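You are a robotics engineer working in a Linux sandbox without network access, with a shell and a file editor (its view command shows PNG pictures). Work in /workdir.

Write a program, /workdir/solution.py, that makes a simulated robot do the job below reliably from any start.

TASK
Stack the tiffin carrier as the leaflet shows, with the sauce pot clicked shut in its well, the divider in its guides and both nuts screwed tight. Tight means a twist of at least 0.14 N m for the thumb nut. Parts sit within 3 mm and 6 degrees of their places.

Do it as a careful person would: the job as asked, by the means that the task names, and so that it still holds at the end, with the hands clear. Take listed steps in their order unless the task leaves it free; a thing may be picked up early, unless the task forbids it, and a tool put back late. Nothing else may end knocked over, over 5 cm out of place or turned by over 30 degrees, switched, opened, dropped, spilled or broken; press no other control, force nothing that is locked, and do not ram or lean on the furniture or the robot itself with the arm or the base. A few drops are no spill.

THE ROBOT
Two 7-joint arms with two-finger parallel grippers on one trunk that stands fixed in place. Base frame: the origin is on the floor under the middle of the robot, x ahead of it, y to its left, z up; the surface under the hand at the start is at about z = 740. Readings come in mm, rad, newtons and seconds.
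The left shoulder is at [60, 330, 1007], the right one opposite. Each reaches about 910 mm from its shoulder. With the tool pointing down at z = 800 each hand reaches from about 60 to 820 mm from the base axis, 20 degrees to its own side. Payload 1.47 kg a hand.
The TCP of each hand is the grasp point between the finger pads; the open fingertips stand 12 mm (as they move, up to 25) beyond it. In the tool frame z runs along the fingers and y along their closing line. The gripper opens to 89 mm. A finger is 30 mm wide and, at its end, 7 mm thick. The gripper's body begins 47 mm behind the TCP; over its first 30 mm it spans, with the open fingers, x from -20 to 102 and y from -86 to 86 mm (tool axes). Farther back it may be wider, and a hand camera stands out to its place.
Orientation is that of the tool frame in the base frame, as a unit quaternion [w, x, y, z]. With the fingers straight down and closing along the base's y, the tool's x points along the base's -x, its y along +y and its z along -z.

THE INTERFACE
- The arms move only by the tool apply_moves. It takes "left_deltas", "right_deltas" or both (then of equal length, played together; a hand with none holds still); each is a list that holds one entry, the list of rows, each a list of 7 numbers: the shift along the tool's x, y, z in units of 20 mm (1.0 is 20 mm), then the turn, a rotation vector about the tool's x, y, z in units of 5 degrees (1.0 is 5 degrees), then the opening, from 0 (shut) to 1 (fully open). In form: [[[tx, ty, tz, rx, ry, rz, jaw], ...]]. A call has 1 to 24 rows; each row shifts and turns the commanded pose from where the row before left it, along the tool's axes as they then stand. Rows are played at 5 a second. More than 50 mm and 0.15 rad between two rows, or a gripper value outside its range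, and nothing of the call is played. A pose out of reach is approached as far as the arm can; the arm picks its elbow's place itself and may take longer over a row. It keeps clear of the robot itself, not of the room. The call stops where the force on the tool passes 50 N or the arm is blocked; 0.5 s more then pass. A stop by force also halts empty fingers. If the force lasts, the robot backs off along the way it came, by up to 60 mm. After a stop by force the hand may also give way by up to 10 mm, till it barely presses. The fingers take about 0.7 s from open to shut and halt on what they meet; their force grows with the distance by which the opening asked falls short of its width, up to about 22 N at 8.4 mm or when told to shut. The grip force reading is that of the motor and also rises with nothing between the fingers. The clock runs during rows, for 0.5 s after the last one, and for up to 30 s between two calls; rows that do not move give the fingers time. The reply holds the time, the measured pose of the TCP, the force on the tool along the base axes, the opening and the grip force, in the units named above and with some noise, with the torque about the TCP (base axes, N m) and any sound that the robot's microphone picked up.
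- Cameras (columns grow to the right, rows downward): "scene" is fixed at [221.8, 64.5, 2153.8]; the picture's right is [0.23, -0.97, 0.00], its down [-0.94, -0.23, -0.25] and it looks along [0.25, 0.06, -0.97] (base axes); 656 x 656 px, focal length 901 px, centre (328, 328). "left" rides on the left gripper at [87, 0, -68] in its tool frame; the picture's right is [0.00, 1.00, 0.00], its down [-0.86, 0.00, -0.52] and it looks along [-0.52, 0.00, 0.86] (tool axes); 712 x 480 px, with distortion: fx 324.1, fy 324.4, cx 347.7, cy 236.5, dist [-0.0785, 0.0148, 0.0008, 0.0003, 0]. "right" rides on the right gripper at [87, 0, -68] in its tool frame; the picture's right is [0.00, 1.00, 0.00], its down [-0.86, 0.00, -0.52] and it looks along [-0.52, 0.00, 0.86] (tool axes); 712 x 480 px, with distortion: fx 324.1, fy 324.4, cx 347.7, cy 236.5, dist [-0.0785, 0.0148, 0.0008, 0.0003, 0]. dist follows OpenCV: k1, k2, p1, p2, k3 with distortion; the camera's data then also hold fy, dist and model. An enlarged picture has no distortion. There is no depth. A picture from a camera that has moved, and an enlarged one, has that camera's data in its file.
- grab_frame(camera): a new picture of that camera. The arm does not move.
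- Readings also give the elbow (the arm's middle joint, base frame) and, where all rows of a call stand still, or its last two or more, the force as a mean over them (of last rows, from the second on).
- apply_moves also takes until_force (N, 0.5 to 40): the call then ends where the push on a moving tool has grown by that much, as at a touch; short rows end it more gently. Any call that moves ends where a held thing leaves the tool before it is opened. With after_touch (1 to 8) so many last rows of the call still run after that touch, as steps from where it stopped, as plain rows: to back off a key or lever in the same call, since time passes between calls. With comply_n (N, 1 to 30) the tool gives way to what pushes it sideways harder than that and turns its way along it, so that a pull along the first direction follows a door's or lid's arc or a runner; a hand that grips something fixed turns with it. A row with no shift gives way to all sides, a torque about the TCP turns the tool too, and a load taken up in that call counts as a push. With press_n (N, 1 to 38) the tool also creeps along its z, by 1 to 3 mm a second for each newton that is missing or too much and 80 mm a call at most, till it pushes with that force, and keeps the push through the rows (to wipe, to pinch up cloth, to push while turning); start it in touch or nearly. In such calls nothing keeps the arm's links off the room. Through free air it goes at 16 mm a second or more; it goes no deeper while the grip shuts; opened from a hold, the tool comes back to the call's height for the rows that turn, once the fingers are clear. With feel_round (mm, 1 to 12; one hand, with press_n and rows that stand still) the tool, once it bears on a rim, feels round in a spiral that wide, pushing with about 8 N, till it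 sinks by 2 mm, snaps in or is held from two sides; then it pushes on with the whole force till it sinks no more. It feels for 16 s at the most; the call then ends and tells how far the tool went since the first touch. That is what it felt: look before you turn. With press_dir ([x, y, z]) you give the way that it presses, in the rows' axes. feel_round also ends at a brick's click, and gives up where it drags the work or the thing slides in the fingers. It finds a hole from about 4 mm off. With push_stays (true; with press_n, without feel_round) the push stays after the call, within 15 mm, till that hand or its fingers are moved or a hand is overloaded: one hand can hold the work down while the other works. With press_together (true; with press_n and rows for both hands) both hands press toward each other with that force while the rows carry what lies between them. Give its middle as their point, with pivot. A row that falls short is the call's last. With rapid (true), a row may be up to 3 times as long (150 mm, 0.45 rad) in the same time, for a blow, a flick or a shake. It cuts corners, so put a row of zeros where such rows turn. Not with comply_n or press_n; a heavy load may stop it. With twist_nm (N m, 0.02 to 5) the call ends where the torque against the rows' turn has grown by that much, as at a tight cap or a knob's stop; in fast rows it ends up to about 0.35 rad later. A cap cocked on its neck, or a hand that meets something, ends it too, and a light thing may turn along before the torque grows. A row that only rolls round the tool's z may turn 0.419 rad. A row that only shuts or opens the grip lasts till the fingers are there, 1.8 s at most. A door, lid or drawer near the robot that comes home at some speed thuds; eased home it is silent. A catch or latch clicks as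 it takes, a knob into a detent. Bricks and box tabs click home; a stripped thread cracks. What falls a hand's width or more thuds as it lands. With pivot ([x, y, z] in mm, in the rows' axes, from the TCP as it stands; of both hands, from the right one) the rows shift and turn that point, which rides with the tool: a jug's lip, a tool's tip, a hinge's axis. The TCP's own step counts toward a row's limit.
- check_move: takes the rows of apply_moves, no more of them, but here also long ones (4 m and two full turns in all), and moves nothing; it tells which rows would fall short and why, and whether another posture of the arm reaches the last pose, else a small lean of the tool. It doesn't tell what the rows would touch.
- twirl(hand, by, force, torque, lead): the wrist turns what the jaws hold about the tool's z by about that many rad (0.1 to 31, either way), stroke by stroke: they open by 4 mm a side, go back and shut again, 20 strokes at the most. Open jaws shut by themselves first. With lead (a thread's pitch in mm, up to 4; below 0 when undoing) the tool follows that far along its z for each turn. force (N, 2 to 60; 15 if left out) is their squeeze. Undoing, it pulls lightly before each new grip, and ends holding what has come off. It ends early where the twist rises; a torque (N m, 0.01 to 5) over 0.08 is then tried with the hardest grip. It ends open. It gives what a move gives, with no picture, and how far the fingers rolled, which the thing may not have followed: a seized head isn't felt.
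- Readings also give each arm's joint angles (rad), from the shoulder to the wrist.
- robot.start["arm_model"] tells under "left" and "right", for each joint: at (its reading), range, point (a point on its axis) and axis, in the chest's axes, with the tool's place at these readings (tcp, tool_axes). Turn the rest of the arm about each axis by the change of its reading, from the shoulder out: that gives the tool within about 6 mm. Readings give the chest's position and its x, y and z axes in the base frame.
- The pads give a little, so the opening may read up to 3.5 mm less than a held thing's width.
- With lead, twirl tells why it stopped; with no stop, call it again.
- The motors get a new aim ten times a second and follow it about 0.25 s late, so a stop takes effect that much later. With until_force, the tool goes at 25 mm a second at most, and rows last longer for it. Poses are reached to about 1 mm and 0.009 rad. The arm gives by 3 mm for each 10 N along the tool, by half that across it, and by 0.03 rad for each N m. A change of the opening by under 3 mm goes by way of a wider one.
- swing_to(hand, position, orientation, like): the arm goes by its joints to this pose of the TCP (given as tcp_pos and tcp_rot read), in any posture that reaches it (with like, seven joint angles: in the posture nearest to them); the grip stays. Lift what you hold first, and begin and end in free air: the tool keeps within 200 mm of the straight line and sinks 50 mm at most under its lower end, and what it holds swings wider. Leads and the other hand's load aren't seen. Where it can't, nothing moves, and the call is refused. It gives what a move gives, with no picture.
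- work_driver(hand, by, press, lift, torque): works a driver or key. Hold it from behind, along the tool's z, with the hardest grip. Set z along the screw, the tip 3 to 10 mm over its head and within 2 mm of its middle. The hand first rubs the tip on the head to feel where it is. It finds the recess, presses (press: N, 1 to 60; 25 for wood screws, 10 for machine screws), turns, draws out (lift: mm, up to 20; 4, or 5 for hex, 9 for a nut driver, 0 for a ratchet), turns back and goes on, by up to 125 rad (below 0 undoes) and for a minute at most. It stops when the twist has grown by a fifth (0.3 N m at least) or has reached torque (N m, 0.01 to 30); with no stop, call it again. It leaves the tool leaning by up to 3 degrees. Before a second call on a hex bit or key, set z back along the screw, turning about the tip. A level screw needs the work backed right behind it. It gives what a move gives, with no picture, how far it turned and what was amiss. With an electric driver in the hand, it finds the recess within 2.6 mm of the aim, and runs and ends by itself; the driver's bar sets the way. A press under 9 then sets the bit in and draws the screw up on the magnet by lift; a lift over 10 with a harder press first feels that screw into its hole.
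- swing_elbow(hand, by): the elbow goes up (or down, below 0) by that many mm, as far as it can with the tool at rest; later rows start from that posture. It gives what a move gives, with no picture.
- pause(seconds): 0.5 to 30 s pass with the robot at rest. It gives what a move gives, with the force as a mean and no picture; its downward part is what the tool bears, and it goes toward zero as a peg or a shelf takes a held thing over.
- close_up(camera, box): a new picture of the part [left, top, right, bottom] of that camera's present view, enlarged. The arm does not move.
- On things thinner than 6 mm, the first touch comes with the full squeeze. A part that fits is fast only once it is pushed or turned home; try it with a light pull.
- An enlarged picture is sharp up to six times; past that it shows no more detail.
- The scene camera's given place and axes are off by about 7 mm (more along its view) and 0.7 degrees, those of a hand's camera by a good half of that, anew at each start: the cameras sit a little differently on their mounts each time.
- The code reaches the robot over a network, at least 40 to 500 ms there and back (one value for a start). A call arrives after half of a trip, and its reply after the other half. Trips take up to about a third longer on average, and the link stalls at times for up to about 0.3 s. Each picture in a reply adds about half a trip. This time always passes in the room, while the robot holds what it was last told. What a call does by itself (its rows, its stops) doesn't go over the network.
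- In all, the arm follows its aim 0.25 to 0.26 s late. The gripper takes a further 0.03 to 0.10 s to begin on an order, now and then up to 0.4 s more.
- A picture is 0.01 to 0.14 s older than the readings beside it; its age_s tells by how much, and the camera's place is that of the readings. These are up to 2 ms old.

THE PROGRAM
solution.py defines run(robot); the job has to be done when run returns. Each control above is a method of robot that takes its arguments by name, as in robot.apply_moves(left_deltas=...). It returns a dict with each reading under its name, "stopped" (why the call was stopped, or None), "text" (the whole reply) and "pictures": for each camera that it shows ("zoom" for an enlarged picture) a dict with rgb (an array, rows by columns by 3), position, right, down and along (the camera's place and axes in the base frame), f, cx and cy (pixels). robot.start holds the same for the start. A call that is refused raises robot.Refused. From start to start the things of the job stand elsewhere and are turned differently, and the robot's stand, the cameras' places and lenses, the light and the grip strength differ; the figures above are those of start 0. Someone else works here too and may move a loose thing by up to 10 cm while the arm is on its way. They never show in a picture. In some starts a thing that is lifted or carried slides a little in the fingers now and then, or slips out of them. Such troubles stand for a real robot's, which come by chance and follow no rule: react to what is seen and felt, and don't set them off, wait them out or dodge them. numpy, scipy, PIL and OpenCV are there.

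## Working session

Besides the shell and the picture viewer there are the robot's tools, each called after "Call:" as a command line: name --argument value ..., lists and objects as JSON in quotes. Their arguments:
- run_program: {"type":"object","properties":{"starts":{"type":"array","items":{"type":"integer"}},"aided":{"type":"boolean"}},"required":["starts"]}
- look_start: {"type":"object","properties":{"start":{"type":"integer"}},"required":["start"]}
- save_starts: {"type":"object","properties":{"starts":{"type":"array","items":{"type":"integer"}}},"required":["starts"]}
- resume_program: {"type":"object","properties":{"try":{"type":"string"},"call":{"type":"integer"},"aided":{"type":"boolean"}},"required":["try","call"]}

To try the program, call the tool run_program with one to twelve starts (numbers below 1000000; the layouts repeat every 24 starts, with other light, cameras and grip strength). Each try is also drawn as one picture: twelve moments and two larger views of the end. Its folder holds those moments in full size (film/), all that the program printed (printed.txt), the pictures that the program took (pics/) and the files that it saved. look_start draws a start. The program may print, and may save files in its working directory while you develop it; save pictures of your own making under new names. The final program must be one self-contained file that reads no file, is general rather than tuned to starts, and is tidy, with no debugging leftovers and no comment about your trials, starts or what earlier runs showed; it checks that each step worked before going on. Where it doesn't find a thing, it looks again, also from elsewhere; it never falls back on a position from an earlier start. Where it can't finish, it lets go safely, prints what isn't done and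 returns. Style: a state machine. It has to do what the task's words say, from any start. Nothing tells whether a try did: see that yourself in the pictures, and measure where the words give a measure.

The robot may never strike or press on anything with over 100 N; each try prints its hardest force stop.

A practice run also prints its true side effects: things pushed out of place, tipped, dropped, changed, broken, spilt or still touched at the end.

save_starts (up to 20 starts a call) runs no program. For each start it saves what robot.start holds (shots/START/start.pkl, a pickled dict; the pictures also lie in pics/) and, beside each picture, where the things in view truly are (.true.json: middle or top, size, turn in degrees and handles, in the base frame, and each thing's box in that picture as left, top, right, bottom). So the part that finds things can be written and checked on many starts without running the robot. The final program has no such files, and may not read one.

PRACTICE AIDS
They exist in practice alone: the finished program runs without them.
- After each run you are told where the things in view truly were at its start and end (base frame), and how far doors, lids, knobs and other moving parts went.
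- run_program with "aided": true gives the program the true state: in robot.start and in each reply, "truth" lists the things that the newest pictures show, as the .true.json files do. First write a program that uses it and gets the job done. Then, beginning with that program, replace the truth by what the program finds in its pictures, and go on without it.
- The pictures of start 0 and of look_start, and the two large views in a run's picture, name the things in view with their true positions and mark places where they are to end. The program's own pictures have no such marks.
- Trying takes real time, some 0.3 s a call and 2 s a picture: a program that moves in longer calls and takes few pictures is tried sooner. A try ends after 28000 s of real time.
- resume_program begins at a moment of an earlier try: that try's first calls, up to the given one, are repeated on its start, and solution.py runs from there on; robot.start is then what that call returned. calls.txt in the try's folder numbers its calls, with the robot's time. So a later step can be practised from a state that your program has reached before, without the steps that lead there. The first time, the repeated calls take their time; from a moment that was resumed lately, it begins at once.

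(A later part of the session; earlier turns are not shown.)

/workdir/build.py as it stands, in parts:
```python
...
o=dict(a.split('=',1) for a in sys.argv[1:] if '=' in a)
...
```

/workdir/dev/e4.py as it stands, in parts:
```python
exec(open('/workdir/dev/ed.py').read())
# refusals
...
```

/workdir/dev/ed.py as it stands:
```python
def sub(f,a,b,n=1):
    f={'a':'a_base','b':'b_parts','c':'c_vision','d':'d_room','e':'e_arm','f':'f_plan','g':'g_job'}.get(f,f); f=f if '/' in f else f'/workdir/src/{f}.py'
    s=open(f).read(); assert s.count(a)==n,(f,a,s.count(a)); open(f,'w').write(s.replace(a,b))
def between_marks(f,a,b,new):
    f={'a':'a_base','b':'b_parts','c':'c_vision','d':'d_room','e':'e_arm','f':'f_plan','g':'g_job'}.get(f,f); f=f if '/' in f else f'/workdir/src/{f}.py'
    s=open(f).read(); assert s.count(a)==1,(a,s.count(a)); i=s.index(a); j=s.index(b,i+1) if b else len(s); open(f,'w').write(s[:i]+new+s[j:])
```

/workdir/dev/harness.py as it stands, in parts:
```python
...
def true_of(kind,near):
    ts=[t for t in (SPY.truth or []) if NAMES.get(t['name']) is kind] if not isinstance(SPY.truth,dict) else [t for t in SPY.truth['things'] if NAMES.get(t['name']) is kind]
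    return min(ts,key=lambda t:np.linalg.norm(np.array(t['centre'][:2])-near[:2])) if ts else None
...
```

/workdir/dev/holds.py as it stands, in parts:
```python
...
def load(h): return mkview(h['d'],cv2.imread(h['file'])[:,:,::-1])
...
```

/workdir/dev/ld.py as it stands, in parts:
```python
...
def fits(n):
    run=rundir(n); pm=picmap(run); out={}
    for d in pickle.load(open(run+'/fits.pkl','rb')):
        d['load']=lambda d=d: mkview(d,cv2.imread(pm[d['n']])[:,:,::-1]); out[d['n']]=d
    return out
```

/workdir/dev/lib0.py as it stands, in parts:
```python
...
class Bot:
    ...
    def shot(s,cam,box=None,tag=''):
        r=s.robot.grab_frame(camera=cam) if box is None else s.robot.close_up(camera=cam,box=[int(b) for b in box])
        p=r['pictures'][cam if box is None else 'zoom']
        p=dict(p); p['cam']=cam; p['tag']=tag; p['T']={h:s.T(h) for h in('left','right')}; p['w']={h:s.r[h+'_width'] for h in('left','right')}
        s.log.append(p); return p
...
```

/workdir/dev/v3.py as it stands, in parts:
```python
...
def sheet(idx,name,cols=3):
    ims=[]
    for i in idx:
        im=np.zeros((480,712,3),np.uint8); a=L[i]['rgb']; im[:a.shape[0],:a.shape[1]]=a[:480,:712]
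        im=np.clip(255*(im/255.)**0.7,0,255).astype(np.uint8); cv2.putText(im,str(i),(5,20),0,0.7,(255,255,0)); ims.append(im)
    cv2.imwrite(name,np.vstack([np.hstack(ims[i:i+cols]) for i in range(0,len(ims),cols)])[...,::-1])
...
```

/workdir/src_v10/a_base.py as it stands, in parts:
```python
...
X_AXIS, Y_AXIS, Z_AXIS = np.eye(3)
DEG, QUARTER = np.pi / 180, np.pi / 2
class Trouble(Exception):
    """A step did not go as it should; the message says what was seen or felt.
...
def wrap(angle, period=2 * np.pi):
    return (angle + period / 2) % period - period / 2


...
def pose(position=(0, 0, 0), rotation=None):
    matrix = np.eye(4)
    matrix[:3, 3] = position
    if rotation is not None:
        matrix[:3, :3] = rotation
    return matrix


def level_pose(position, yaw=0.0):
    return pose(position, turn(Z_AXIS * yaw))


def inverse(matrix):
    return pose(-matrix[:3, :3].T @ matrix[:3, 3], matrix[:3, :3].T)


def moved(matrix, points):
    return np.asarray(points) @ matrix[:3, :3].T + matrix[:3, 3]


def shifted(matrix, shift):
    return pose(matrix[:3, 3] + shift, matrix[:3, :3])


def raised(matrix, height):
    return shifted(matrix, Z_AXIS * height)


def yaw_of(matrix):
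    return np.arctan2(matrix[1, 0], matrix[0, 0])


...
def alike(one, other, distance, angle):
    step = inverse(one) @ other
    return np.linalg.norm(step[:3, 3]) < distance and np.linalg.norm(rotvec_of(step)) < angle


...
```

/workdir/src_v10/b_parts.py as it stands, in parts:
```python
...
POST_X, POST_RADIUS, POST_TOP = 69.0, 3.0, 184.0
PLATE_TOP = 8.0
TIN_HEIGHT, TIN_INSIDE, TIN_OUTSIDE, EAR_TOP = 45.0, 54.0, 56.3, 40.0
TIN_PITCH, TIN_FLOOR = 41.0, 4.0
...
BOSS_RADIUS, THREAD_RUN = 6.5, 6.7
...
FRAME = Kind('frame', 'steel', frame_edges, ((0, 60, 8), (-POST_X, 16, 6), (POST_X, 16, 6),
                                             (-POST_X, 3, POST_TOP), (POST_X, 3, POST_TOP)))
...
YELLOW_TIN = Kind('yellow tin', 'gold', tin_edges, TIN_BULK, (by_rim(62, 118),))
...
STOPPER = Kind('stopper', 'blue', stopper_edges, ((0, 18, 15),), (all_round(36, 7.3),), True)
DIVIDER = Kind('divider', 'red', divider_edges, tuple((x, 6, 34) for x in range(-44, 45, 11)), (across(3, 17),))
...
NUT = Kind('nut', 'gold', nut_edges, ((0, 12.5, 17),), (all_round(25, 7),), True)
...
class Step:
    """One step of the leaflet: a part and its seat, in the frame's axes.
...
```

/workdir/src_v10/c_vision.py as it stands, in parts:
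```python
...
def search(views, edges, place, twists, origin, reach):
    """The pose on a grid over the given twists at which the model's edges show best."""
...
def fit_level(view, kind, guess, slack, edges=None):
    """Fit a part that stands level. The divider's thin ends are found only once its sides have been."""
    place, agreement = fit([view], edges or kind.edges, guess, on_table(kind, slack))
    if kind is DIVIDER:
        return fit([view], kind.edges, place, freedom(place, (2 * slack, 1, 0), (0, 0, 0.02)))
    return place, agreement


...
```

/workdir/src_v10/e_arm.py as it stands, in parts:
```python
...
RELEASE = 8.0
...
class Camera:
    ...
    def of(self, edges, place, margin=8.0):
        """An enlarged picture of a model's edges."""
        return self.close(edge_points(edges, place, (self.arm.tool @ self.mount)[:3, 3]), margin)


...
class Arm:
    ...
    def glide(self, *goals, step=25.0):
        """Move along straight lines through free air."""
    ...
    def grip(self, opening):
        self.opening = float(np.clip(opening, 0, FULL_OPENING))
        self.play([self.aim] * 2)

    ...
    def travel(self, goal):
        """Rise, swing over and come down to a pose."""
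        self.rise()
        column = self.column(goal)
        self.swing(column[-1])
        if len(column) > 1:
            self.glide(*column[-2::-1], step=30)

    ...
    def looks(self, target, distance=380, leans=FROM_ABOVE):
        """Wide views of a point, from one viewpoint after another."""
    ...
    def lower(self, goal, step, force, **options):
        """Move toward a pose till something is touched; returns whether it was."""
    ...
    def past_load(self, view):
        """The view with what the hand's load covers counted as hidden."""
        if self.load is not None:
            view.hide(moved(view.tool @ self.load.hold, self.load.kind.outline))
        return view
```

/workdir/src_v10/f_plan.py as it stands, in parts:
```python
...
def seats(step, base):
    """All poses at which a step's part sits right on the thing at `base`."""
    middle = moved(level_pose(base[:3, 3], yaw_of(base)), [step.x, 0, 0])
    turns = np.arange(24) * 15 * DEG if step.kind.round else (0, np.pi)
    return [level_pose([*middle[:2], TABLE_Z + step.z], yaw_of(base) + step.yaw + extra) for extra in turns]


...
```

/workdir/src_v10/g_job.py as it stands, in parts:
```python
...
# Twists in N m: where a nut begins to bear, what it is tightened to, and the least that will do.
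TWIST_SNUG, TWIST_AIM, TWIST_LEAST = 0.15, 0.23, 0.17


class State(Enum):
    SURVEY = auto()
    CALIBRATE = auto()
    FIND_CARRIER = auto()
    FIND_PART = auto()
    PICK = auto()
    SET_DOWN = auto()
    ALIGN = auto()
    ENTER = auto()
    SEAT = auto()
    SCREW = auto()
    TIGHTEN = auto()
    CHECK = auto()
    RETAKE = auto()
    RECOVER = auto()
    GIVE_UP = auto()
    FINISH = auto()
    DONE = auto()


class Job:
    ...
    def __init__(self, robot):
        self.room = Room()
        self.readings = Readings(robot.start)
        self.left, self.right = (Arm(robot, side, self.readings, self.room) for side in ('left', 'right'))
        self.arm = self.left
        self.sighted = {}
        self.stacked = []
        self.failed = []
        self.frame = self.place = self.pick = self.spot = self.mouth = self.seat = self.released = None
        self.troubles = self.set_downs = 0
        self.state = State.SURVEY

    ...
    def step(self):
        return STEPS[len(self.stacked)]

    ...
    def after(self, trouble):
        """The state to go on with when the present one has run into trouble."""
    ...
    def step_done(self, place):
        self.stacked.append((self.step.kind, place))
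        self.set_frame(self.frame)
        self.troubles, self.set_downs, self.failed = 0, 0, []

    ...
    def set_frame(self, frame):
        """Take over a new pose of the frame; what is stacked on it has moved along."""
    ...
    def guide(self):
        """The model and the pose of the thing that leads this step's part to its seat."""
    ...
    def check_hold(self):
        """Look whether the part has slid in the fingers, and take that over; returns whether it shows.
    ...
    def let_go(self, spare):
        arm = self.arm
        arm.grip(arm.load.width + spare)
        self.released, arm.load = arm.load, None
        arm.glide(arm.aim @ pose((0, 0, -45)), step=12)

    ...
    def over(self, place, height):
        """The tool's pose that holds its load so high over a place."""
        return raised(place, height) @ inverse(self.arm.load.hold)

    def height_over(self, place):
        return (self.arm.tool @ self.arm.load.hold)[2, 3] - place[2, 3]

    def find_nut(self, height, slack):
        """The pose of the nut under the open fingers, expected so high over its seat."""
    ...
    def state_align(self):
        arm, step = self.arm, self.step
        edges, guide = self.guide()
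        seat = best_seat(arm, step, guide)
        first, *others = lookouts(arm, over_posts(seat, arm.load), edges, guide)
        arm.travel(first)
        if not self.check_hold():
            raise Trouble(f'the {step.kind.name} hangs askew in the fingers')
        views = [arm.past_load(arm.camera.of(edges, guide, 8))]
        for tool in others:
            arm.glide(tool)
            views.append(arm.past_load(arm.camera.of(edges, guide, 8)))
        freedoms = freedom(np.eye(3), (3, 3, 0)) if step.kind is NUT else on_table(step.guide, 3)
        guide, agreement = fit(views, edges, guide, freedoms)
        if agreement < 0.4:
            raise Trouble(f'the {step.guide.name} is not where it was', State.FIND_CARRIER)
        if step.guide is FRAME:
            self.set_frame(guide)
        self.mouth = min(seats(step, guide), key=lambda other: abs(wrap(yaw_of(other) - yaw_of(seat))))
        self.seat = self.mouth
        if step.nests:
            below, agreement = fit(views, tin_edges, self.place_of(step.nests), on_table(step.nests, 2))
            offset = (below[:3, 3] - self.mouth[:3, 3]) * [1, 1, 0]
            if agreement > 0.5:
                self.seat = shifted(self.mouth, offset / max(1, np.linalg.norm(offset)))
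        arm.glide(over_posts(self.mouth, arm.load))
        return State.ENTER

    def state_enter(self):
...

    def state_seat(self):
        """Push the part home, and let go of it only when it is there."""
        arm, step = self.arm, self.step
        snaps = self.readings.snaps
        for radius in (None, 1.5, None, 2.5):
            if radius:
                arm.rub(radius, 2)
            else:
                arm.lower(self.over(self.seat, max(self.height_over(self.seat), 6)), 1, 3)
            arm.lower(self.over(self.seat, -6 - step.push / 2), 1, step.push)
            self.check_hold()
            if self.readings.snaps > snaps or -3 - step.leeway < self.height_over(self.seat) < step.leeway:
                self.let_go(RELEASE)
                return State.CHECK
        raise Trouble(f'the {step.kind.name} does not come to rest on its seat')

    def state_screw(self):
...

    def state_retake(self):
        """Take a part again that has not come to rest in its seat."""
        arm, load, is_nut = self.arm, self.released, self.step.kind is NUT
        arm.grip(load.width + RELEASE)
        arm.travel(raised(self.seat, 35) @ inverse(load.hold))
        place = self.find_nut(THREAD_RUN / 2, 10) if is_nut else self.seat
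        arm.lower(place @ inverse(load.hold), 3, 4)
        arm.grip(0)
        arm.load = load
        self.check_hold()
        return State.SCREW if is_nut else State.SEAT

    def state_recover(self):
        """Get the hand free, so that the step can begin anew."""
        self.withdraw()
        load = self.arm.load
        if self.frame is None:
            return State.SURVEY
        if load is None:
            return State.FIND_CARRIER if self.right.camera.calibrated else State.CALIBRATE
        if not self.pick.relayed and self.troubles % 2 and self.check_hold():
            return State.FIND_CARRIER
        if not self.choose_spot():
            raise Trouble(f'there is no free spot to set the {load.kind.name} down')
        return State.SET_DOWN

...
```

View /workdir/dev/o.png

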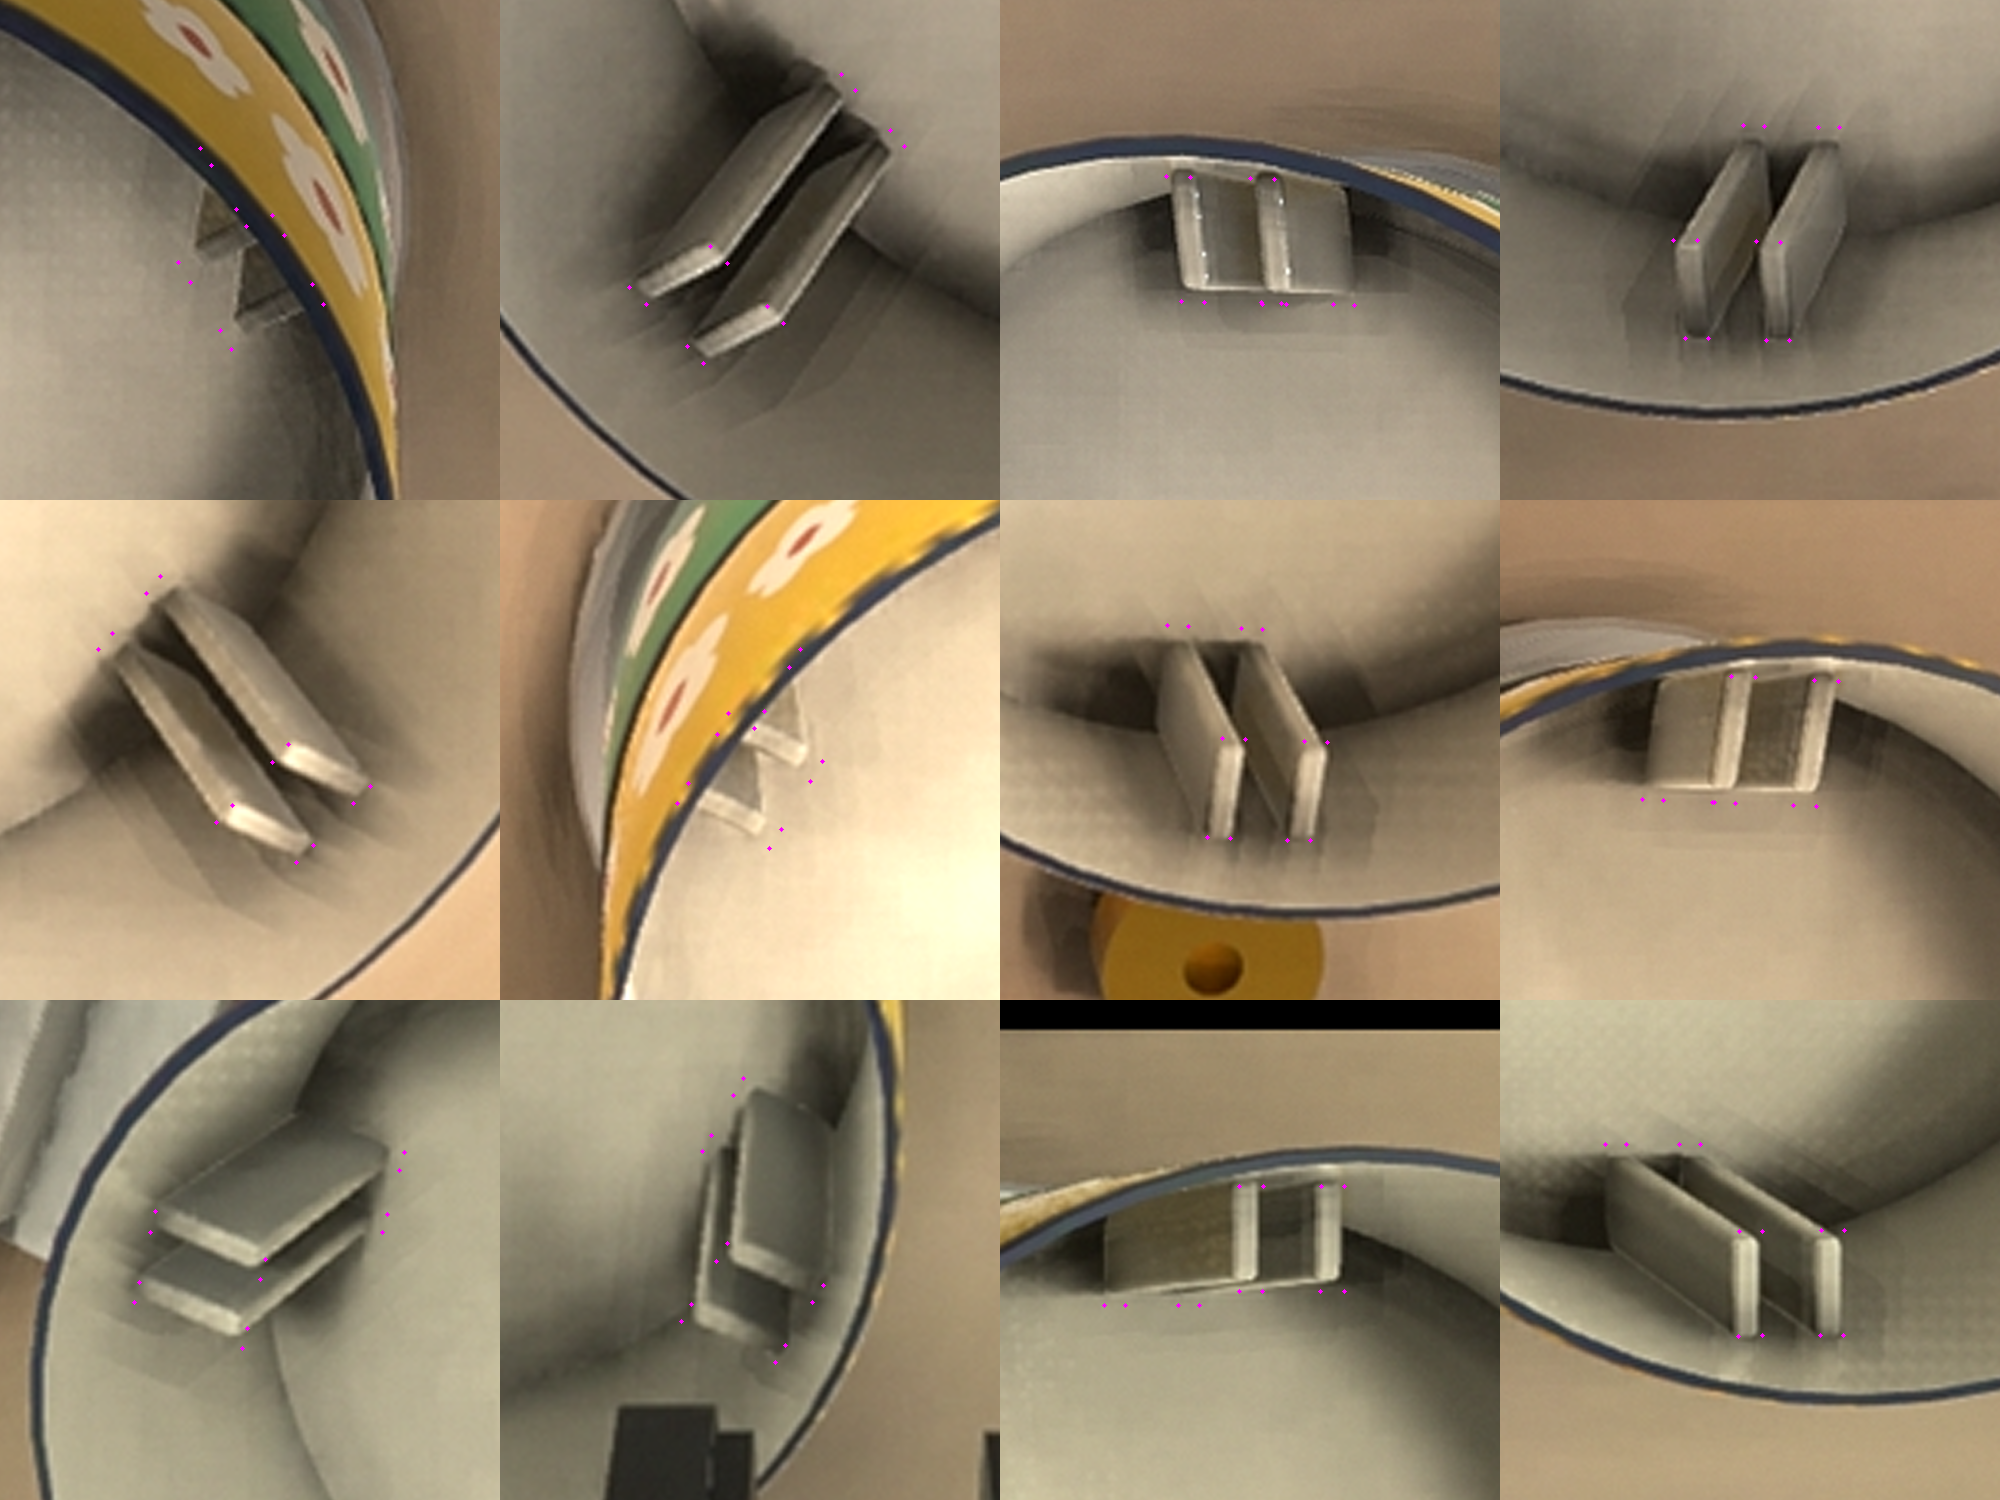

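```bash
cd /workdir && for r in 024 025 026 030; do echo -n "$r clicks in the stopper's step: "; for d in runs/${r}_start*; do echo -n "$(awk '/^== state/{k=$4} k==2 && /click|snap/{n++} END{print n+0}' $d/out.txt) "; done; echo; done; grep -h -i "click" runs/030_start141/out.txt | cut -c1-260
cat > dev/dv4.py <<'E'
exec(open('/workdir/dev/ld.py').read()+open('/workdir/dev/lj.py').read())
def P(l): return level_pose(np.array(re.search(r'at \[(.*?)\]',l).group(1).split(),float),float(re.search(r'yaw (\S+)',l).group(1))*DEG)
ims=[]
for d in sorted(glob.glob(f'/workdir/runs/{sys.argv[1]}_start*')):
    s=d.split('start')[1]; F=fits(f'{sys.argv[1]}:{s}')
    st=k=None
    for l in open(d+'/out.txt'):
        m=re.match(r'== (\w+) step (\d+)',l)
        if m: st,k=m.group(1),int(m.group(2))
        if ' FIT' not in l: continue
        n=int(re.search(r'#(\d+)',l).group(1))
        if k==3 and st=='state_align' and 'state_align tin_edges' in l: tin=(n,P(l))
        if k==2 and st=='state_check': stop=(n,P(l))
    v=F[tin[0]]['load'](); p,a=fit_level(v,STOPPER,stop[1],4)
    print(s,'stopper - green tin',(p-tin[1])[:2,3].round(1),round(a,2),end='; ')
    ims.append(np.clip(F[stop[0]]['load']().shot['rgb'][:,:,::-1]*1.3,0,255).astype(np.uint8))
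sheet(ims,'/workdir/dev/o.png',4,400)
E
python3 dev/dv4.py 030; sed -n '/    def viewpoints/,/    def calibrate_camera/p' src/e_arm.py; sed -n '/^def seats/,/^def lookouts/p' src/f_plan.py; sed -n '/    def travel/,/    def park/p' src/e_arm.py; ls dev/x*.py; cat build.py
```

```text
024 clicks in the stopper's step: 1 1 1 1 1 1 1 1 1 1 1 1 
025 clicks in the stopper's step: 1 1 1 1 1 1 1 1 1 1 1 1 
026 clicks in the stopper's step: 1 1 0 1 1 1 1 1 1 1 1 1 
030 clicks in the stopper's step: 1 1 1 1 1 1 1 1 1 1 1 1 
123 stopper - green tin [-1.3  0.8] 0.78; 125 stopper - green tin [-1.1  0.8] 0.74; 127 stopper - green tin [ 0.7 -0.5] 0.87; 129 stopper - green tin [-0.1 -1.6] 0.88; 132 stopper - green tin [-0.5  0.5] 0.58; 135 stopper - green tin [-0.1 -0.7] 0.82; 136 stopper - green tin [-0.4  0.6] 0.81; 139 stopper - green tin [-0.7 -0.6] 0.85; 141 stopper - green tin [ 0.7 -0.4] 0.81; 142 stopper - green tin [0.4 0.4] 0.77; 144 stopper - green tin [-1.2  0.8] 0.65; 146 stopper - green tin [0.3 0.7] 0.81;     def viewpoints(self, target, distance=380, leans=FROM_ABOVE):
        """Poses from which the camera looks at a point, past the load if there is one."""
        shifts = [(0, 0, 0)]
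        if self.load is not None:
            shifts = [(-50, side * 170, 0) for side in (-1, 1) if side * self.load.hold[1, 3] > -20]
        for lean, swerve, shift in itertools.product(leans, (0, 40, -40, 80, -80, 120, -120), shifts):
            tool = self.camera.aimed(target, distance, self.bearing(target) + swerve * DEG, lean * DEG) @ pose(shift)
            if self.can_be_at(tool, 25):
                yield tool

    def looks(self, target, distance=380, leans=FROM_ABOVE):
        """Wide views of a point, from one viewpoint after another."""
        self.rise()
        if self.load is None and self.opening < FULL_OPENING:
            self.grip(FULL_OPENING)
        tools = self.viewpoints(target, distance, leans)
        while self.reach_any(tools, self.travel):
            yield self.past_load(self.camera.wide())

    def calibrate_camera(self, tin):
def seats(step, base):
    """All poses at which a step's part sits right on the thing at `base`."""
    middle = moved(level_pose(base[:3, 3], yaw_of(base)), [step.x, 0, 0])
    turns = np.arange(24) * 15 * DEG if step.kind.round else (0, np.pi)
    return [level_pose([*middle[:2], TABLE_Z + step.z], yaw_of(base) + step.yaw + extra) for extra in turns]


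def over_posts(seat, load):
    """The tool's pose that holds its load straight over a seat, clear of the posts and the handle."""
    height = HANDLE_Z + HANDLE.height + 10 if load.kind is NUT else POST_TOP + 14
    return raised(seat, TABLE_Z + height - seat[2, 3]) @ inverse(load.hold)


def best_seat(arm, step, base):
    """The seat that leaves the hand most room beside the posts."""
    rated = []
    for seat in seats(step, base):
        tool, top = seat @ inverse(arm.load.hold), over_posts(seat, arm.load)
        comfort = min(ease(arm, tool), ease(arm, top))
        if comfort > -np.inf:
            way = [between(tool, top, share) for share in np.linspace(0, 1, 12)]
            gap = np.inf if step.kind is NUT else arm.room.clearance(
                way, hand_balls(arm.load.width + RELEASE), loose=False, lowest_pillar=TABLE_Z + POST_TOP - 1)
            if gap > 1:
                rated.append((comfort + min(gap, 15), seat))
    if not rated:
        raise Trouble(f'the hand cannot bring the {step.kind.name} to its seat as it holds it')
    return max(rated, key=lambda entry: entry[0])[1]


def lookouts(arm, top, edges, base):
    def travel(self, goal):
        """Rise, swing over and come down to a pose."""
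        self.rise()
        column = self.column(goal)
        self.swing(column[-1])
        if len(column) > 1:
            self.glide(*column[-2::-1], step=30)

    def reach_any(self, tools, move):
        """Move to the first of these poses that there is a way to; returns whether there was one."""
        for tool in tools:
            with contextlib.suppress(NoWay):
                move(tool)
                return True
        return False

    def bearing(self, point):
        way = point - self.linkage.shoulder
        return np.arctan2(way[1], way[0])

    def can_be_at(self, tool, gap=15.0):
        """Whether the arm reaches this pose from above with room to spare."""
        if self.arm_gap([self.posture(tool)]) < 20:
            return False
        column = self.column(tool)
        return (all(self.posture(stage) is not None for stage in column[:0:-2])
                and self.room.clearance(column, self.balls) > gap)

    def viewpoints(self, target, distance=380, leans=FROM_ABOVE):
        """Poses from which the camera looks at a point, past the load if there is one."""
        shifts = [(0, 0, 0)]
        if self.load is not None:
            shifts = [(-50, side * 170, 0) for side in (-1, 1) if side * self.load.hold[1, 3] > -20]
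        for lean, swerve, shift in itertools.product(leans, (0, 40, -40, 80, -80, 120, -120), shifts):
            tool = self.camera.aimed(target, distance, self.bearing(target) + swerve * DEG, lean * DEG) @ pose(shift)
            if self.can_be_at(tool, 25):
                yield tool

    def looks(self, target, distance=380, leans=FROM_ABOVE):
        """Wide views of a point, from one viewpoint after another."""
        self.rise()
        if self.load is None and self.opening < FULL_OPENING:
            self.grip(FULL_OPENING)
        tools = self.viewpoints(target, distance, leans)
        while self.reach_any(tools, self.travel):
            yield self.past_load(self.camera.wide())

    def calibrate_camera(self, tin):
        """Correct the camera's mount from pictures of a tin taken from all round."""
        views, camera = [], self.camera
        middle = tin[:3, 3] + Z_AXIS * TIN_HEIGHT
        self.rise()
        for number, swerve in enumerate(np.linspace(-140, 140, 8) * DEG):
            leans = (0, 15, 30) if number % 2 else (35, 20, 5)
            distances = (200, 250, 300) if number % 4 < 2 else (320, 260, 200)
            tools = (camera.aimed(middle, distance, self.bearing(middle) + swerve, lean * DEG)
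                     for lean in leans for distance in distances)
            if self.reach_any((tool for tool in tools if self.can_be_at(tool, 30)), self.swing):
                views.append(camera.of(tin_edges, tin, 22))
        if len(views) < 4 or calibrate(views, tin) < 0.8:
            raise Trouble(f'the {self.side} camera could not be calibrated')
        camera.mount, camera.calibrated = inverse(views[0].tool) @ views[0].camera, True

    def park(self):
dev/x1.py
dev/x10.py
dev/x11.py
dev/x2.py
dev/x3.py
dev/x4.py
dev/x5.py
dev/x5b.py
dev/x6.py
dev/x7.py
dev/x8.py
dev/x9.py
"""build.py final | build.py [resume=PATH] [stop=EXPR] [exp=FILE] [pics=0] [save=0]"""
import sys,glob
src=''.join(open(f).read() for f in sorted(glob.glob('/workdir/src/*.py')))
o=dict(a.split('=',1) for a in sys.argv[1:] if '=' in a)
if 'final' not in sys.argv:
    src+='\n'+open('/workdir/dev/ov.py').read()+f"\nRESUME={o.get('resume')!r}\nPICTURES={o.get('pics',1)}\nSAVE={o.get('save',1)}\nSTOP={'lambda job: '+o['stop'] if 'stop' in o else None}\nEXPERIMENT=None\n"
    src+=open('/workdir/dev/harness.py').read()
    if 'exp' in o: src+='\n'+open(o['exp']).read()
compile(src,'solution.py','exec'); open('/workdir/solution.py','w').write(src)
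```

View /workdir/dev/o.png

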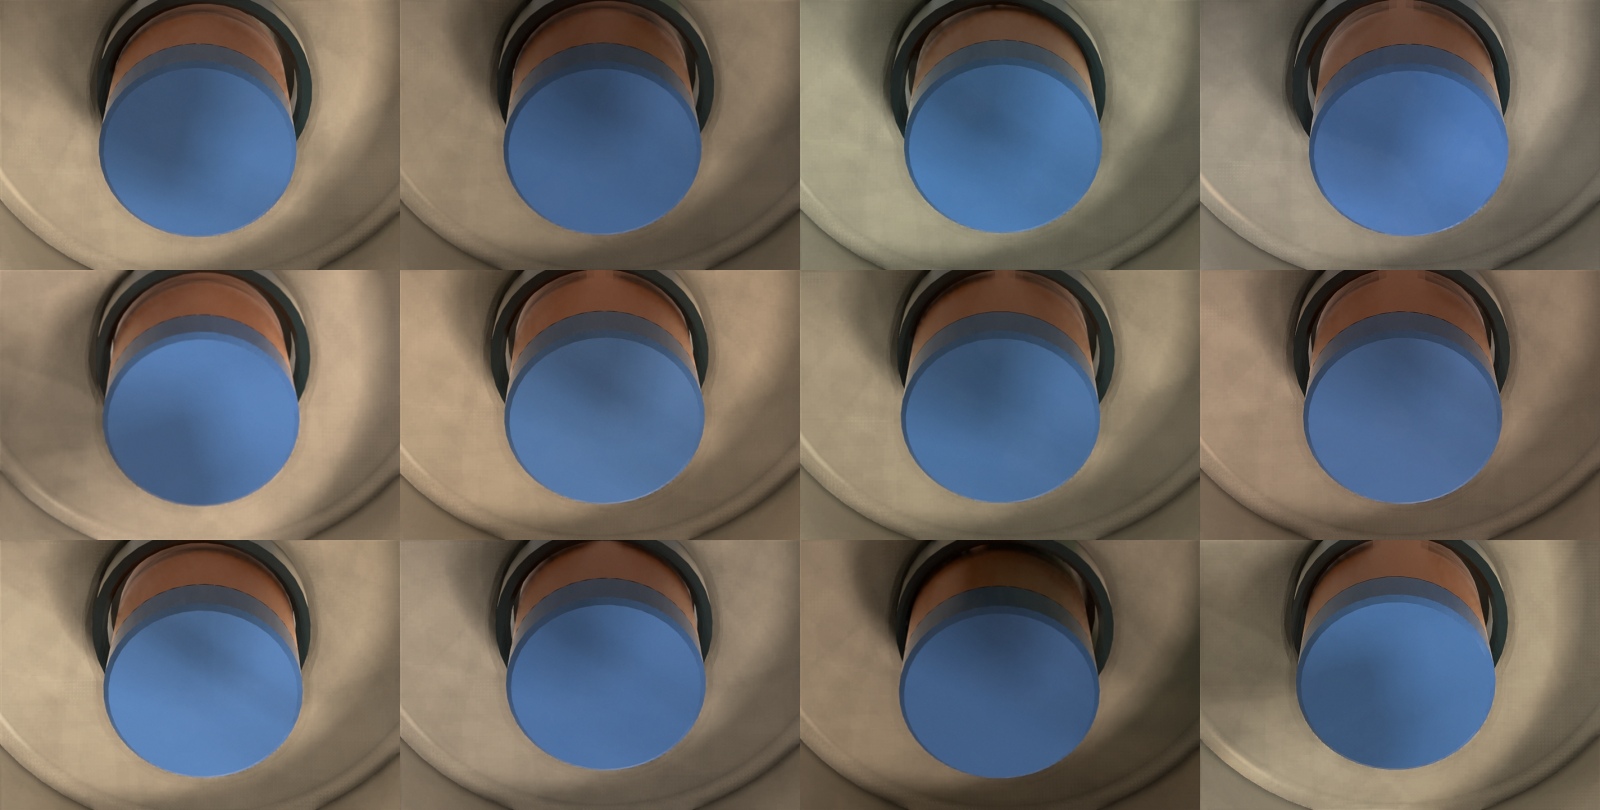

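```bash
cd /workdir && python3 - <<'E'
exec(open('/workdir/dev/ed.py').read())
sub('g','''TWIST_SNUG, TWIST_AIM, TWIST_LEAST = 0.15, 0.23, 0.17
''','''TWIST_SNUG, TWIST_AIM, TWIST_LEAST = 0.15, 0.23, 0.17
# Where the divider is offered to its guides, one after another: mm to the side and degrees about the upright.
OFFERS = ((0, 0), (0, 0), (0.7, 0), (-0.7, 0), (0, 0.8), (0, -0.8), (0, 0),
          (0.7, 0.8), (-0.7, -0.8), (0.7, -0.8), (-0.7, 0.8), (1.4, 0), (-1.4, 0))
''')
sub('g','''    ENTER = auto()
''','''    ENTER = auto()
    SLOT = auto()
''')
sub('g','''    CHECK = auto()
''','''    CHECK = auto()
    CHECK_DIVIDER = auto()
''')
sub('g','''self.mouth = self.seat = self.released = None
''','''self.mouth = self.seat = None
        self.released = self.astray = None
''')
sub('g','''        self.mouth = min(seats(step, guide), key=lambda other: abs(wrap(yaw_of(other) - yaw_of(seat))))
        self.seat = self.mouth
''','''        self.mouth = self.seat = seat_like(step, guide, seat)
''')
sub('f','''def over_posts(seat, load):''','''def seat_like(step, base, like):
    """The seat on the thing at `base` that is turned most like a given one."""
    return min(seats(step, base), key=lambda seat: abs(wrap(yaw_of(seat) - yaw_of(like))))


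def over_posts(seat, load):''')
sub('g','''        arm.glide(over_posts(self.mouth, arm.load))
        return State.ENTER
''','''        arm.glide(over_posts(self.mouth, arm.load))
        return State.SLOT if step.kind is DIVIDER else State.ENTER
''')
sub('g','''    def state_seat(self):''','''    def state_slot(self):
        """Lower the divider into its guides; where it catches, lift it off and offer it a little aside.

        Rubbing would tip it in the fingers and work one end out past its guide.
        """
        arm, entry = self.arm, self.step.entry
        height = entry + 12
        for aside, degrees in OFFERS:
            offer = self.mouth @ level_pose((0, aside, 0), degrees * DEG)
            arm.glide(self.over(offer, height + 3), self.over(offer, height), step=10)
            if not arm.lower(self.over(offer, entry - 7), 0.6, 2):
                return State.SEAT
            height = max(self.height_over(offer), entry) + 3
        raise Trouble('the divider does not find its way into its guides')

    def state_seat(self):''')
sub('g','''                self.let_go(RELEASE)
                return State.CHECK
''','''                self.let_go(RELEASE)
                self.astray = self.seat
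                return State.CHECK_DIVIDER if step.kind is DIVIDER else State.CHECK
''')
sub('g','''    def state_retake(self):''','''    def state_check_divider(self):
        """Look straight down whether the divider, which can slide lengthwise, stands in the middle of its tin."""
        arm = self.arm
        for _ in itertools.islice(arm.looks(self.seat[:3, 3], 280), 2):
            view = arm.camera.of(tin_edges, self.top_tin, 8)
            tin, agreement = fit_level(view, YELLOW_TIN, self.top_tin, 5)
            if agreement < 0.5:
                continue
            self.set_frame(tin @ inverse(self.top_tin) @ self.frame)
            self.mouth = self.seat = self.astray = seat_like(self.step, tin, self.seat)
            view.screens = self.screens
            place, agreement = fit_level(view, DIVIDER, self.seat, 4)
            if agreement < 0.55:
                continue
            if alike(place, self.seat, 2, 2 * DEG):
                self.step_done(place)
                return State.FIND_PART
            self.astray = place
            break
        raise Trouble('the divider does not stand in the middle of its guides', State.RETAKE)

    def state_retake(self):''')
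between_marks('g','''        arm, load, is_nut = self.arm''','''    def state_recover''','''        arm, load, kind = self.arm, self.released, self.step.kind
        arm.grip(load.width + RELEASE)
        arm.travel(raised(self.seat if kind is NUT else self.astray, 35) @ inverse(load.hold))
        place = self.find_nut(THREAD_RUN / 2, 10) if kind is NUT else self.astray
        arm.lower(place @ inverse(load.hold), 3, 4)
        arm.grip(0)
        arm.load = load
        self.check_hold()
        if kind is DIVIDER:
            load.hold = shifted(load.hold, X_AXIS * (inverse(arm.tool) @ place - load.hold)[0, 3])
            arm.lower(raised(arm.aim, self.step.entry + 8), 2, 6)
            return State.SLOT
        return State.SCREW if kind is NUT else State.SEAT

''')
E
grep -n "def alike" -A4 src/a_base.py; grep -n "def level_pose" -A3 src/a_base.py; grep -n "def shifted" -A3 src/a_base.py; grep -n "^FROM_ABOVE" src/*.py; cat dev/harness.py; cat dev/x11.py | head -40
```

```text
97:def alike(one, other, distance, angle):
98-    step = inverse(one) @ other
99-    return np.linalg.norm(step[:3, 3]) < distance and np.linalg.norm(rotvec_of(step)) < angle
100-
101-
64:def level_pose(position, yaw=0.0):
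65-    return pose(position, turn(Z_AXIS * yaw))
66-
67-
76:def shifted(matrix, shift):
77-    return pose(matrix[:3, 3] + shift, matrix[:3, :3])
78-
79-
src/e_arm.py:9:FROM_ABOVE, ASLANT = (31, 20, 42, 10, 53, 0, 64), (-10, 72, 0, 64)


# ================================================================ development harness
import re, sys, pickle, time, traceback, os, io
np.set_printoptions(precision=2, suppress=True, linewidth=200)
NAMES={'tiffin frame':FRAME,'green tiffin tin':GREEN_TIN,'yellow tiffin tin':YELLOW_TIN,'pink tiffin tin':PINK_TIN,'divider':DIVIDER,'sauce pot':POT,'sauce pot stopper':STOPPER,'tiffin lid':LID,'tiffin handle':HANDLE,'thumb nut':NUT}
class Spy:
    def __init__(s, robot): s.r=robot; s.start=robot.start; s.Refused=robot.Refused; s.n=0; s.truth=None; s.side='left'; s.pic=0
    def __getattr__(s, name):
        f=getattr(s.r,name)
        def g(**k):
            s.n+=1
            try: r=f(**k)
            except s.r.Refused as e: print(f'  #{s.n} {name} REFUSED',e,{a:b for a,b in k.items() if 'deltas' not in a}); raise
            side=k.get('hand') or k.get('camera') or ('right' if 'right_deltas' in k else 'left' if 'left_deltas' in k else s.side); s.side=side
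            if 'truth' in r: s.truth=r['truth']
            if name in('grab_frame','close_up'): print(f'  #{s.n} {name} {k.get("box","")}'); s.pic=s.n; return r
            rows=k.get(side+'_deltas',[[]])[0]; opt={a:b for a,b in k.items() if a not in('hand','position','orientation','like','seconds') and 'deltas' not in a}
            known=('t:','left_','right_','chest','left joints allow','right joints allow')
            extra=' | '.join(l for l in r['text'].split('\n') if l and not l.startswith(known))
            extra=re.sub(r' \((left|right) hand\)','',extra); extra=re.sub(r'the force on the tool changed by as much as was asked[^|]*','TOUCH ',extra)
            if name=='swing_to':
                dq=np.array(r[side+'_joint angles'])-k['like']
                if np.abs(dq).max()>0.25 or s.n<10: extra+=f' POSTURE like {np.array(k["like"])} got {np.array(r[side+"_joint angles"])}'
            if side+'_tcp_pos' in r:
                print(f'  #{s.n} {r["t"]:.0f}s {name[:5]}{len(rows) or ""} {side[0]} {r[side+"_tcp_pos"]} w{r[side+"_width"]} F{r.get(side+"_mean force",r[side+"_wrist_force"])} M{r[side+"_ft_torque"]} {opt or ""} {extra[:400]}')
            else: print(f'  #{s.n} {name} {r["text"][:400]}')
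            return r
        return g
class Saver(pickle.Pickler):
    def persistent_id(s,o):
        if isinstance(o,Spy): return ('robot',0)
        if isinstance(o,State): return ('state',o.name)
        if isinstance(o,Step): return ('step',STEPS.index(o))
        if isinstance(o,(Kind,type)) or callable(o):
            for n,v in globals().items():
                if v is o and (isinstance(o,Kind) or getattr(o,'__module__',None)==Job.__module__): return ('global',n)
class Loader(pickle.Unpickler):
    def persistent_load(s,p):
        return SPY if p[0]=='robot' else State[p[1]] if p[0]=='state' else STEPS[p[1]] if p[0]=='step' else globals()[p[1]]
_view_init=View.__init__
def _vi(s,shot,*a,**k): _view_init(s,shot,*a,**k); s.shot=shot; s.n=SPY.pic if SPY else 0
View.__init__=_vi; SPY=None; QUIET=[0]
_fit=fit
def true_of(kind,near):
    ts=[t for t in (SPY.truth or []) if NAMES.get(t['name']) is kind] if not isinstance(SPY.truth,dict) else [t for t in SPY.truth['things'] if NAMES.get(t['name']) is kind]
    return min(ts,key=lambda t:np.linalg.norm(np.array(t['centre'][:2])-near[:2])) if ts else None
def fit(views,edges,guess,loose,fine=None,origin=None):
    place,ag=_fit(views,edges,guess,loose,fine,origin)
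    if QUIET[0]: return place,ag
    who=sys._getframe(1).f_code.co_name; name=getattr(edges,'__name__','posts').replace('<lambda>','posts')
    d=inverse(guess)@place
    print(f' FIT {who} {name} #{views[-1].n} at {place[:3,3]} yaw {yaw_of(place)/DEG:.1f} tilt {tilt_of(place)/DEG:.1f} moved {place[:3,3]-guess[:3,3]} {rotvec_of(d)/DEG} agree {ag:.2f}')
    if PICTURES:
        for v in views:
            cv2.imwrite(f'f{v.n:04d}_{who}_{name}.jpg',overlay(v,[(edges,place)],v.shot['rgb']))
            keep=dict(shot={k:x for k,x in v.shot.items() if k!='rgb'},camera=v.camera,screens=v.screens,neutral=v.neutral,tool=v.tool,mask=np.packbits(v.mask),guess=guess,place=place,loose=loose,fine=fine,origin=origin,edges=name,who=who,n=v.n)
            FITS.append(keep)
    return place,ag
FITS=[]; T0=time.time()
_calibrate=calibrate
def calibrate(views,tin):
    m0=inverse(views[0].tool)@views[0].camera; QUIET[0]=1
    try: ag=_calibrate(views,tin)
    finally: QUIET[0]=0
    d=inverse(m0)@inverse(views[0].tool)@views[0].camera
    print(f' CAL {len(views)} views agree {ag:.2f} shift {d[:3,3]} turn {rotvec_of(d)/DEG}'); return ag
_spot=spot
def spot(view,kind,*a,**k):
    f=_spot(view,kind,*a,**k); print(f' SPOT #{view.n} {kind.name}:',' '.join(f'{p[:2,3].round()}' for p in f)); return f
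_ft=fit_tipped
def fit_tipped(view,kind):
    QUIET[0]=1
    try: r=list(_ft(view,kind))
    finally: QUIET[0]=0
    best=sorted(r,key=lambda f:-f[1]*clarity(view,kind.edges,f[0]))[:3]
    print(f' TIPPED #{view.n}',[(p[:2,3].round(1),round(yaw_of(p)/DEG),round(float(a),2),round(float(clarity(view,kind.edges,p)),2)) for p,a in best])
    if best and PICTURES: cv2.imwrite(f'f{view.n:04d}_tipped.jpg',overlay(view,[(kind.edges,best[0][0])],view.shot['rgb']))
    return r
def dump_room(job):
    r=job.room; im=np.full(r.taken.shape+(3,),230,np.uint8); im[r.taken]=(60,60,60); im[r.gap_to_tall<0]=(0,0,200); im[:,r.cells[0,:,1]>=r.wall_y]=(200,100,0)
    cv2.imwrite(f'room{SPY.n:04d}.png',cv2.resize(im[::-1,::-1],None,fx=2,fy=2,interpolation=cv2.INTER_NEAREST))
def _wrap_state(name):
    f=getattr(Job,name)
    def g(job):
        SPY.t0=time.time()
        print(f'== {name} step {len(job.stacked)} call {SPY.n} real {time.time()-T0:.0f}')
        if SAVE:
            with open(f's{SPY.n}.pkl','wb') as o: Saver(o).dump(job)
        if name in('state_pick','state_calibrate'): dump_room(job)
        if name=='state_pick': p=job.pick; print(' PICK',p.arm.side,'lean',round(np.arccos(-p.on_part[2,2])/DEG),'skew',round(tilt_of(p.tip)/DEG),'at',(job.place@p.on_part)[:3,3],'heading',round(yaw_of(job.place@p.on_part)/DEG),'gap',round(p.room_at(job.place),1),'relay',job.spot[:2,3] if p.relayed else None)
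        if STOP and STOP(job): return State.DONE
        try: return f(job)
        except Trouble as e: print('!! TROUBLE',name,e); raise
    setattr(Job,name,g)
for _n in [n for n in vars(Job) if n.startswith('state_')]: _wrap_state(_n)
def fix_job(job):
    r=job.room
    if r.cells[0,0,0]!=WORK_X[0]:
        n=Room(); k=n.taken.shape[0]-r.taken.shape[0]; n.wall_y=r.wall_y; n.pillars=r.pillars
        n.taken[k:]=r.taken; n.gap_to_loose=n._gaps(n.taken); n.gap_to_tall=np.pad(r.gap_to_tall,((k,0),(0,0)),'edge'); r.__dict__.update(n.__dict__)
        job.stacked=[(kd,level_pose([*p[:2,3],TABLE_Z+st.z],yaw_of(p))) for (kd,p),st in zip(job.stacked,STEPS)]
    job.__dict__.setdefault('failed',[])
_ho=Job.height_over
def _height_over(s,p):
    h=_ho(s,p); print(f'   height {h:.1f} tilt {tilt_of(s.arm.tool@s.arm.load.hold)/DEG:.1f} ({sys._getframe(1).f_code.co_name})'); return h
Job.height_over=_height_over
_ch=Job.check_hold
def _check_hold(s):
    h=s.arm.load.hold; r=_ch(s); d=s.arm.load.hold@inverse(h)
    if s.arm.load.hold is not h: print('!! slid',s.arm.load.kind.name,s.state.name,d[:3,3].round(1),(rotvec_of(d)/DEG).round(1))
    return r
Job.check_hold=_check_hold
_tc=tin_colour
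def tin_colour(view,place):
    k=_tc(view,place)
    if sys._getframe(1).f_code.co_name=='identify': print(f' TIN #{view.n}',k and k.name)
    return k
_tw=Arm.twist
def _twist(s):
    t=_tw(s); print(f' TWIST {t:.3f}'); return t
Arm.twist=_twist
_call=Arm.call
def call(s,c,**k):
    r=_call(s,c,**k)
    if s.side=='left' and SPY.n>6:
        g=s.wall_gap(s.reading('joint angles'))
        if g<25: print('!! wall gap',round(g))
    return r
Arm.call=call
_keep=Arm.keep_aim
def keep_aim(s,c):
    d=s.tool[:3,3]-c[:3,3]; TRACK.append((SPY.n,*d))
    if np.linalg.norm(d)>2: print('   miss',d)
    _keep(s,c)
Arm.keep_aim=keep_aim; TRACK=[]
def run(robot):
    global SPY
    real=sys.stdout; sys.stdout=open('out.txt','w',buffering=1); SPY=Spy(robot)
    try:
        if RESUME:
            job=Loader(open(RESUME,'rb')).load(); SPY.n=int(os.path.basename(RESUME)[1:-4])
            for a in(job.left,job.right): a.at_rest=False
            job.left.rest()
            fix_job(job)
        else: job=Job(SPY)
        (EXPERIMENT or Job.run)(job)
    except Exception: traceback.print_exc(file=sys.stdout); print(traceback.format_exc()[-300:],file=real)
    finally:
        pickle.dump(FITS,open('fits.pkl','wb')); pickle.dump(TRACK,open('track.pkl','wb')); sys.stdout=real
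        print(''.join(l for l in open('out.txt') if l.startswith(('!!','Not done'))).replace('!! TROUBLE state_','')[-300:])
def swivel(a,q=None):
    q=a.reading('joint angles') if q is None else q
    L=a.linkage
    turns=list(itertools.accumulate(map(turn, JOINT_AXES*(L.signs*q)[:,None]), np.matmul))
    e=turns[2]@L.upper; w=e+turns[3]@L.fore; ray=unit(w); up=unit(Z_AXIS-ray[2]*ray)
    return np.degrees(np.arctan2(-L.outward*e@np.cross(up,ray), e@up))
def exp(job):
    job.room.find_wall(job.left.camera.view(job.left.camera.shot)); job.right.park(); a=job.left; a.park()
    def say(tag):
        q=a.reading('joint angles'); print('SW',tag,a.tool[:3,3].round(1),'sw',round(swivel(a),1),'gap',round(a.wall_gap(q)),q,a.reading('elbow')); return a.wall_gap(q)
    def fix():
        L=a.linkage; p=a.posture(a.tool); turns=list(itertools.accumulate(map(turn, JOINT_AXES*(L.signs*p)[:,None]), np.matmul)); z=(L.shoulder+turns[2]@L.upper)[2]
        if swivel(a)<0:
            try: a.call('swing_elbow',hand='left',by=150)
            except Trouble as e: print(e)
            say('elbow up')
            try: a.call('swing_elbow',hand='left',by=-4)
            except Trouble as e: print(e)
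            say('elbow down a little')
        if swivel(a)>0:
            try: a.call('swing_elbow',hand='left',by=float(z-a.reading('elbow')[2]))
            except Trouble as e: print(e)
            say('elbow down')
        else:
            a.swing(a.aim); say('swung')
    for (x,y),h,limit in (((400,220),-110,50),((400,220),15,50),((400,220),-110,150),((400,360),60,40),((400,300),0,60),((450,300),0,45),((520,173),77,45)):
        T=pose((x,y,1025),tool_down(h*DEG)); a.swing(T); say(f'start {h}')
        for dz,step in [(-40,25)]*4+[(-10,5)]*2+[(-2,.5)]*5+[(10,5)]*1+[(45,25)]*4:
            a.glide(raised(a.aim,dz),step=step)
            if say(f'{dz}')<limit: fix()
    a.park()
EXPERIMENT=exp
```

```bash
cd /workdir && cat > dev/x12.py <<'E'
STEPS=(Step(YELLOW_TIN,FRAME,PLATE_TOP,POST_TOP-PLATE_TOP-EAR_TOP+2.5),Step(DIVIDER,YELLOW_TIN,PLATE_TOP+TIN_FLOOR,29,yaw=QUARTER,leeway=12.0),*STEPS[5:])
def exp(job):
    job.right.camera.calibrated=True
    it=0; spoiled=set()
    while job.state is not State.DONE:
        st=job.state
        try:
            if st is State.SLOT:
                a=job.arm; a.glide(job.over(job.mouth,44),step=15)
                v=a.past_load(a.camera.of(tin_edges,job.top_tin,6)); t,ag=fit_level(v,YELLOW_TIN,job.top_tin,4)
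                d=inverse(job.mouth)@seat_like(job.step,t,job.mouth); h=a.load.hold
                print('EXP',it,'close tin',d[:2,3],round(yaw_of(d)/DEG,2),round(ag,2),'hold y',moved(h,np.array([[-47.,0,0],[47,0,0]]))[:,1],'dir',round(h[0,0],2))
            if st is State.SEAT and len(job.stacked)==1 and it in (2,4,6) and it not in spoiled:
                spoiled.add(it); a=job.arm; sg=1 if it!=4 else -1
                job.seat=job.seat@pose((sg*(5.5 if it<6 else 3),0,0)); a.glide(job.over(job.seat,20),step=1)
                if it<6: job.seat=job.seat@level_pose((0,-1.8*sg,0),2.2*DEG); a.glide(job.over(job.seat,20),step=1)
                print('EXP',it,'spoiled')
            job.state=getattr(job,'state_'+st.name.lower())()
        except Trouble as e:
            job.state=job.after(e)
        if st is State.CHECK_DIVIDER:
            ok=len(job.stacked)==2
            p=job.stacked[1][1] if ok else job.astray
            d=inverse(job.seat)@p; T=[true_of(k,p[:3,3]) for k in (DIVIDER,YELLOW_TIN)]
            print('EXP',it,'ok' if ok else 'BAD',d[:2,3],round(yaw_of(d)/DEG,1),'true',(np.subtract(T[0]['centre'],T[1]['centre'])@job.seat[:3,:3]).round(1) if all(T) else None,T[0] and T[0].get('tilt'),'tin',T[1] and T[1]['centre'])
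            if ok:
                it+=1
                if it>=9: job.state=State.FINISH; continue
                job.stacked.pop(); job.astray=p; job.state=State.RETAKE
        if st is State.RETAKE and job.state is State.SLOT and it%2 and not job.troubles: job.state=State.ALIGN
EXPERIMENT=exp
E
python3 build.py exp=dev/x12.py save=0
```

```text
(no output)
```

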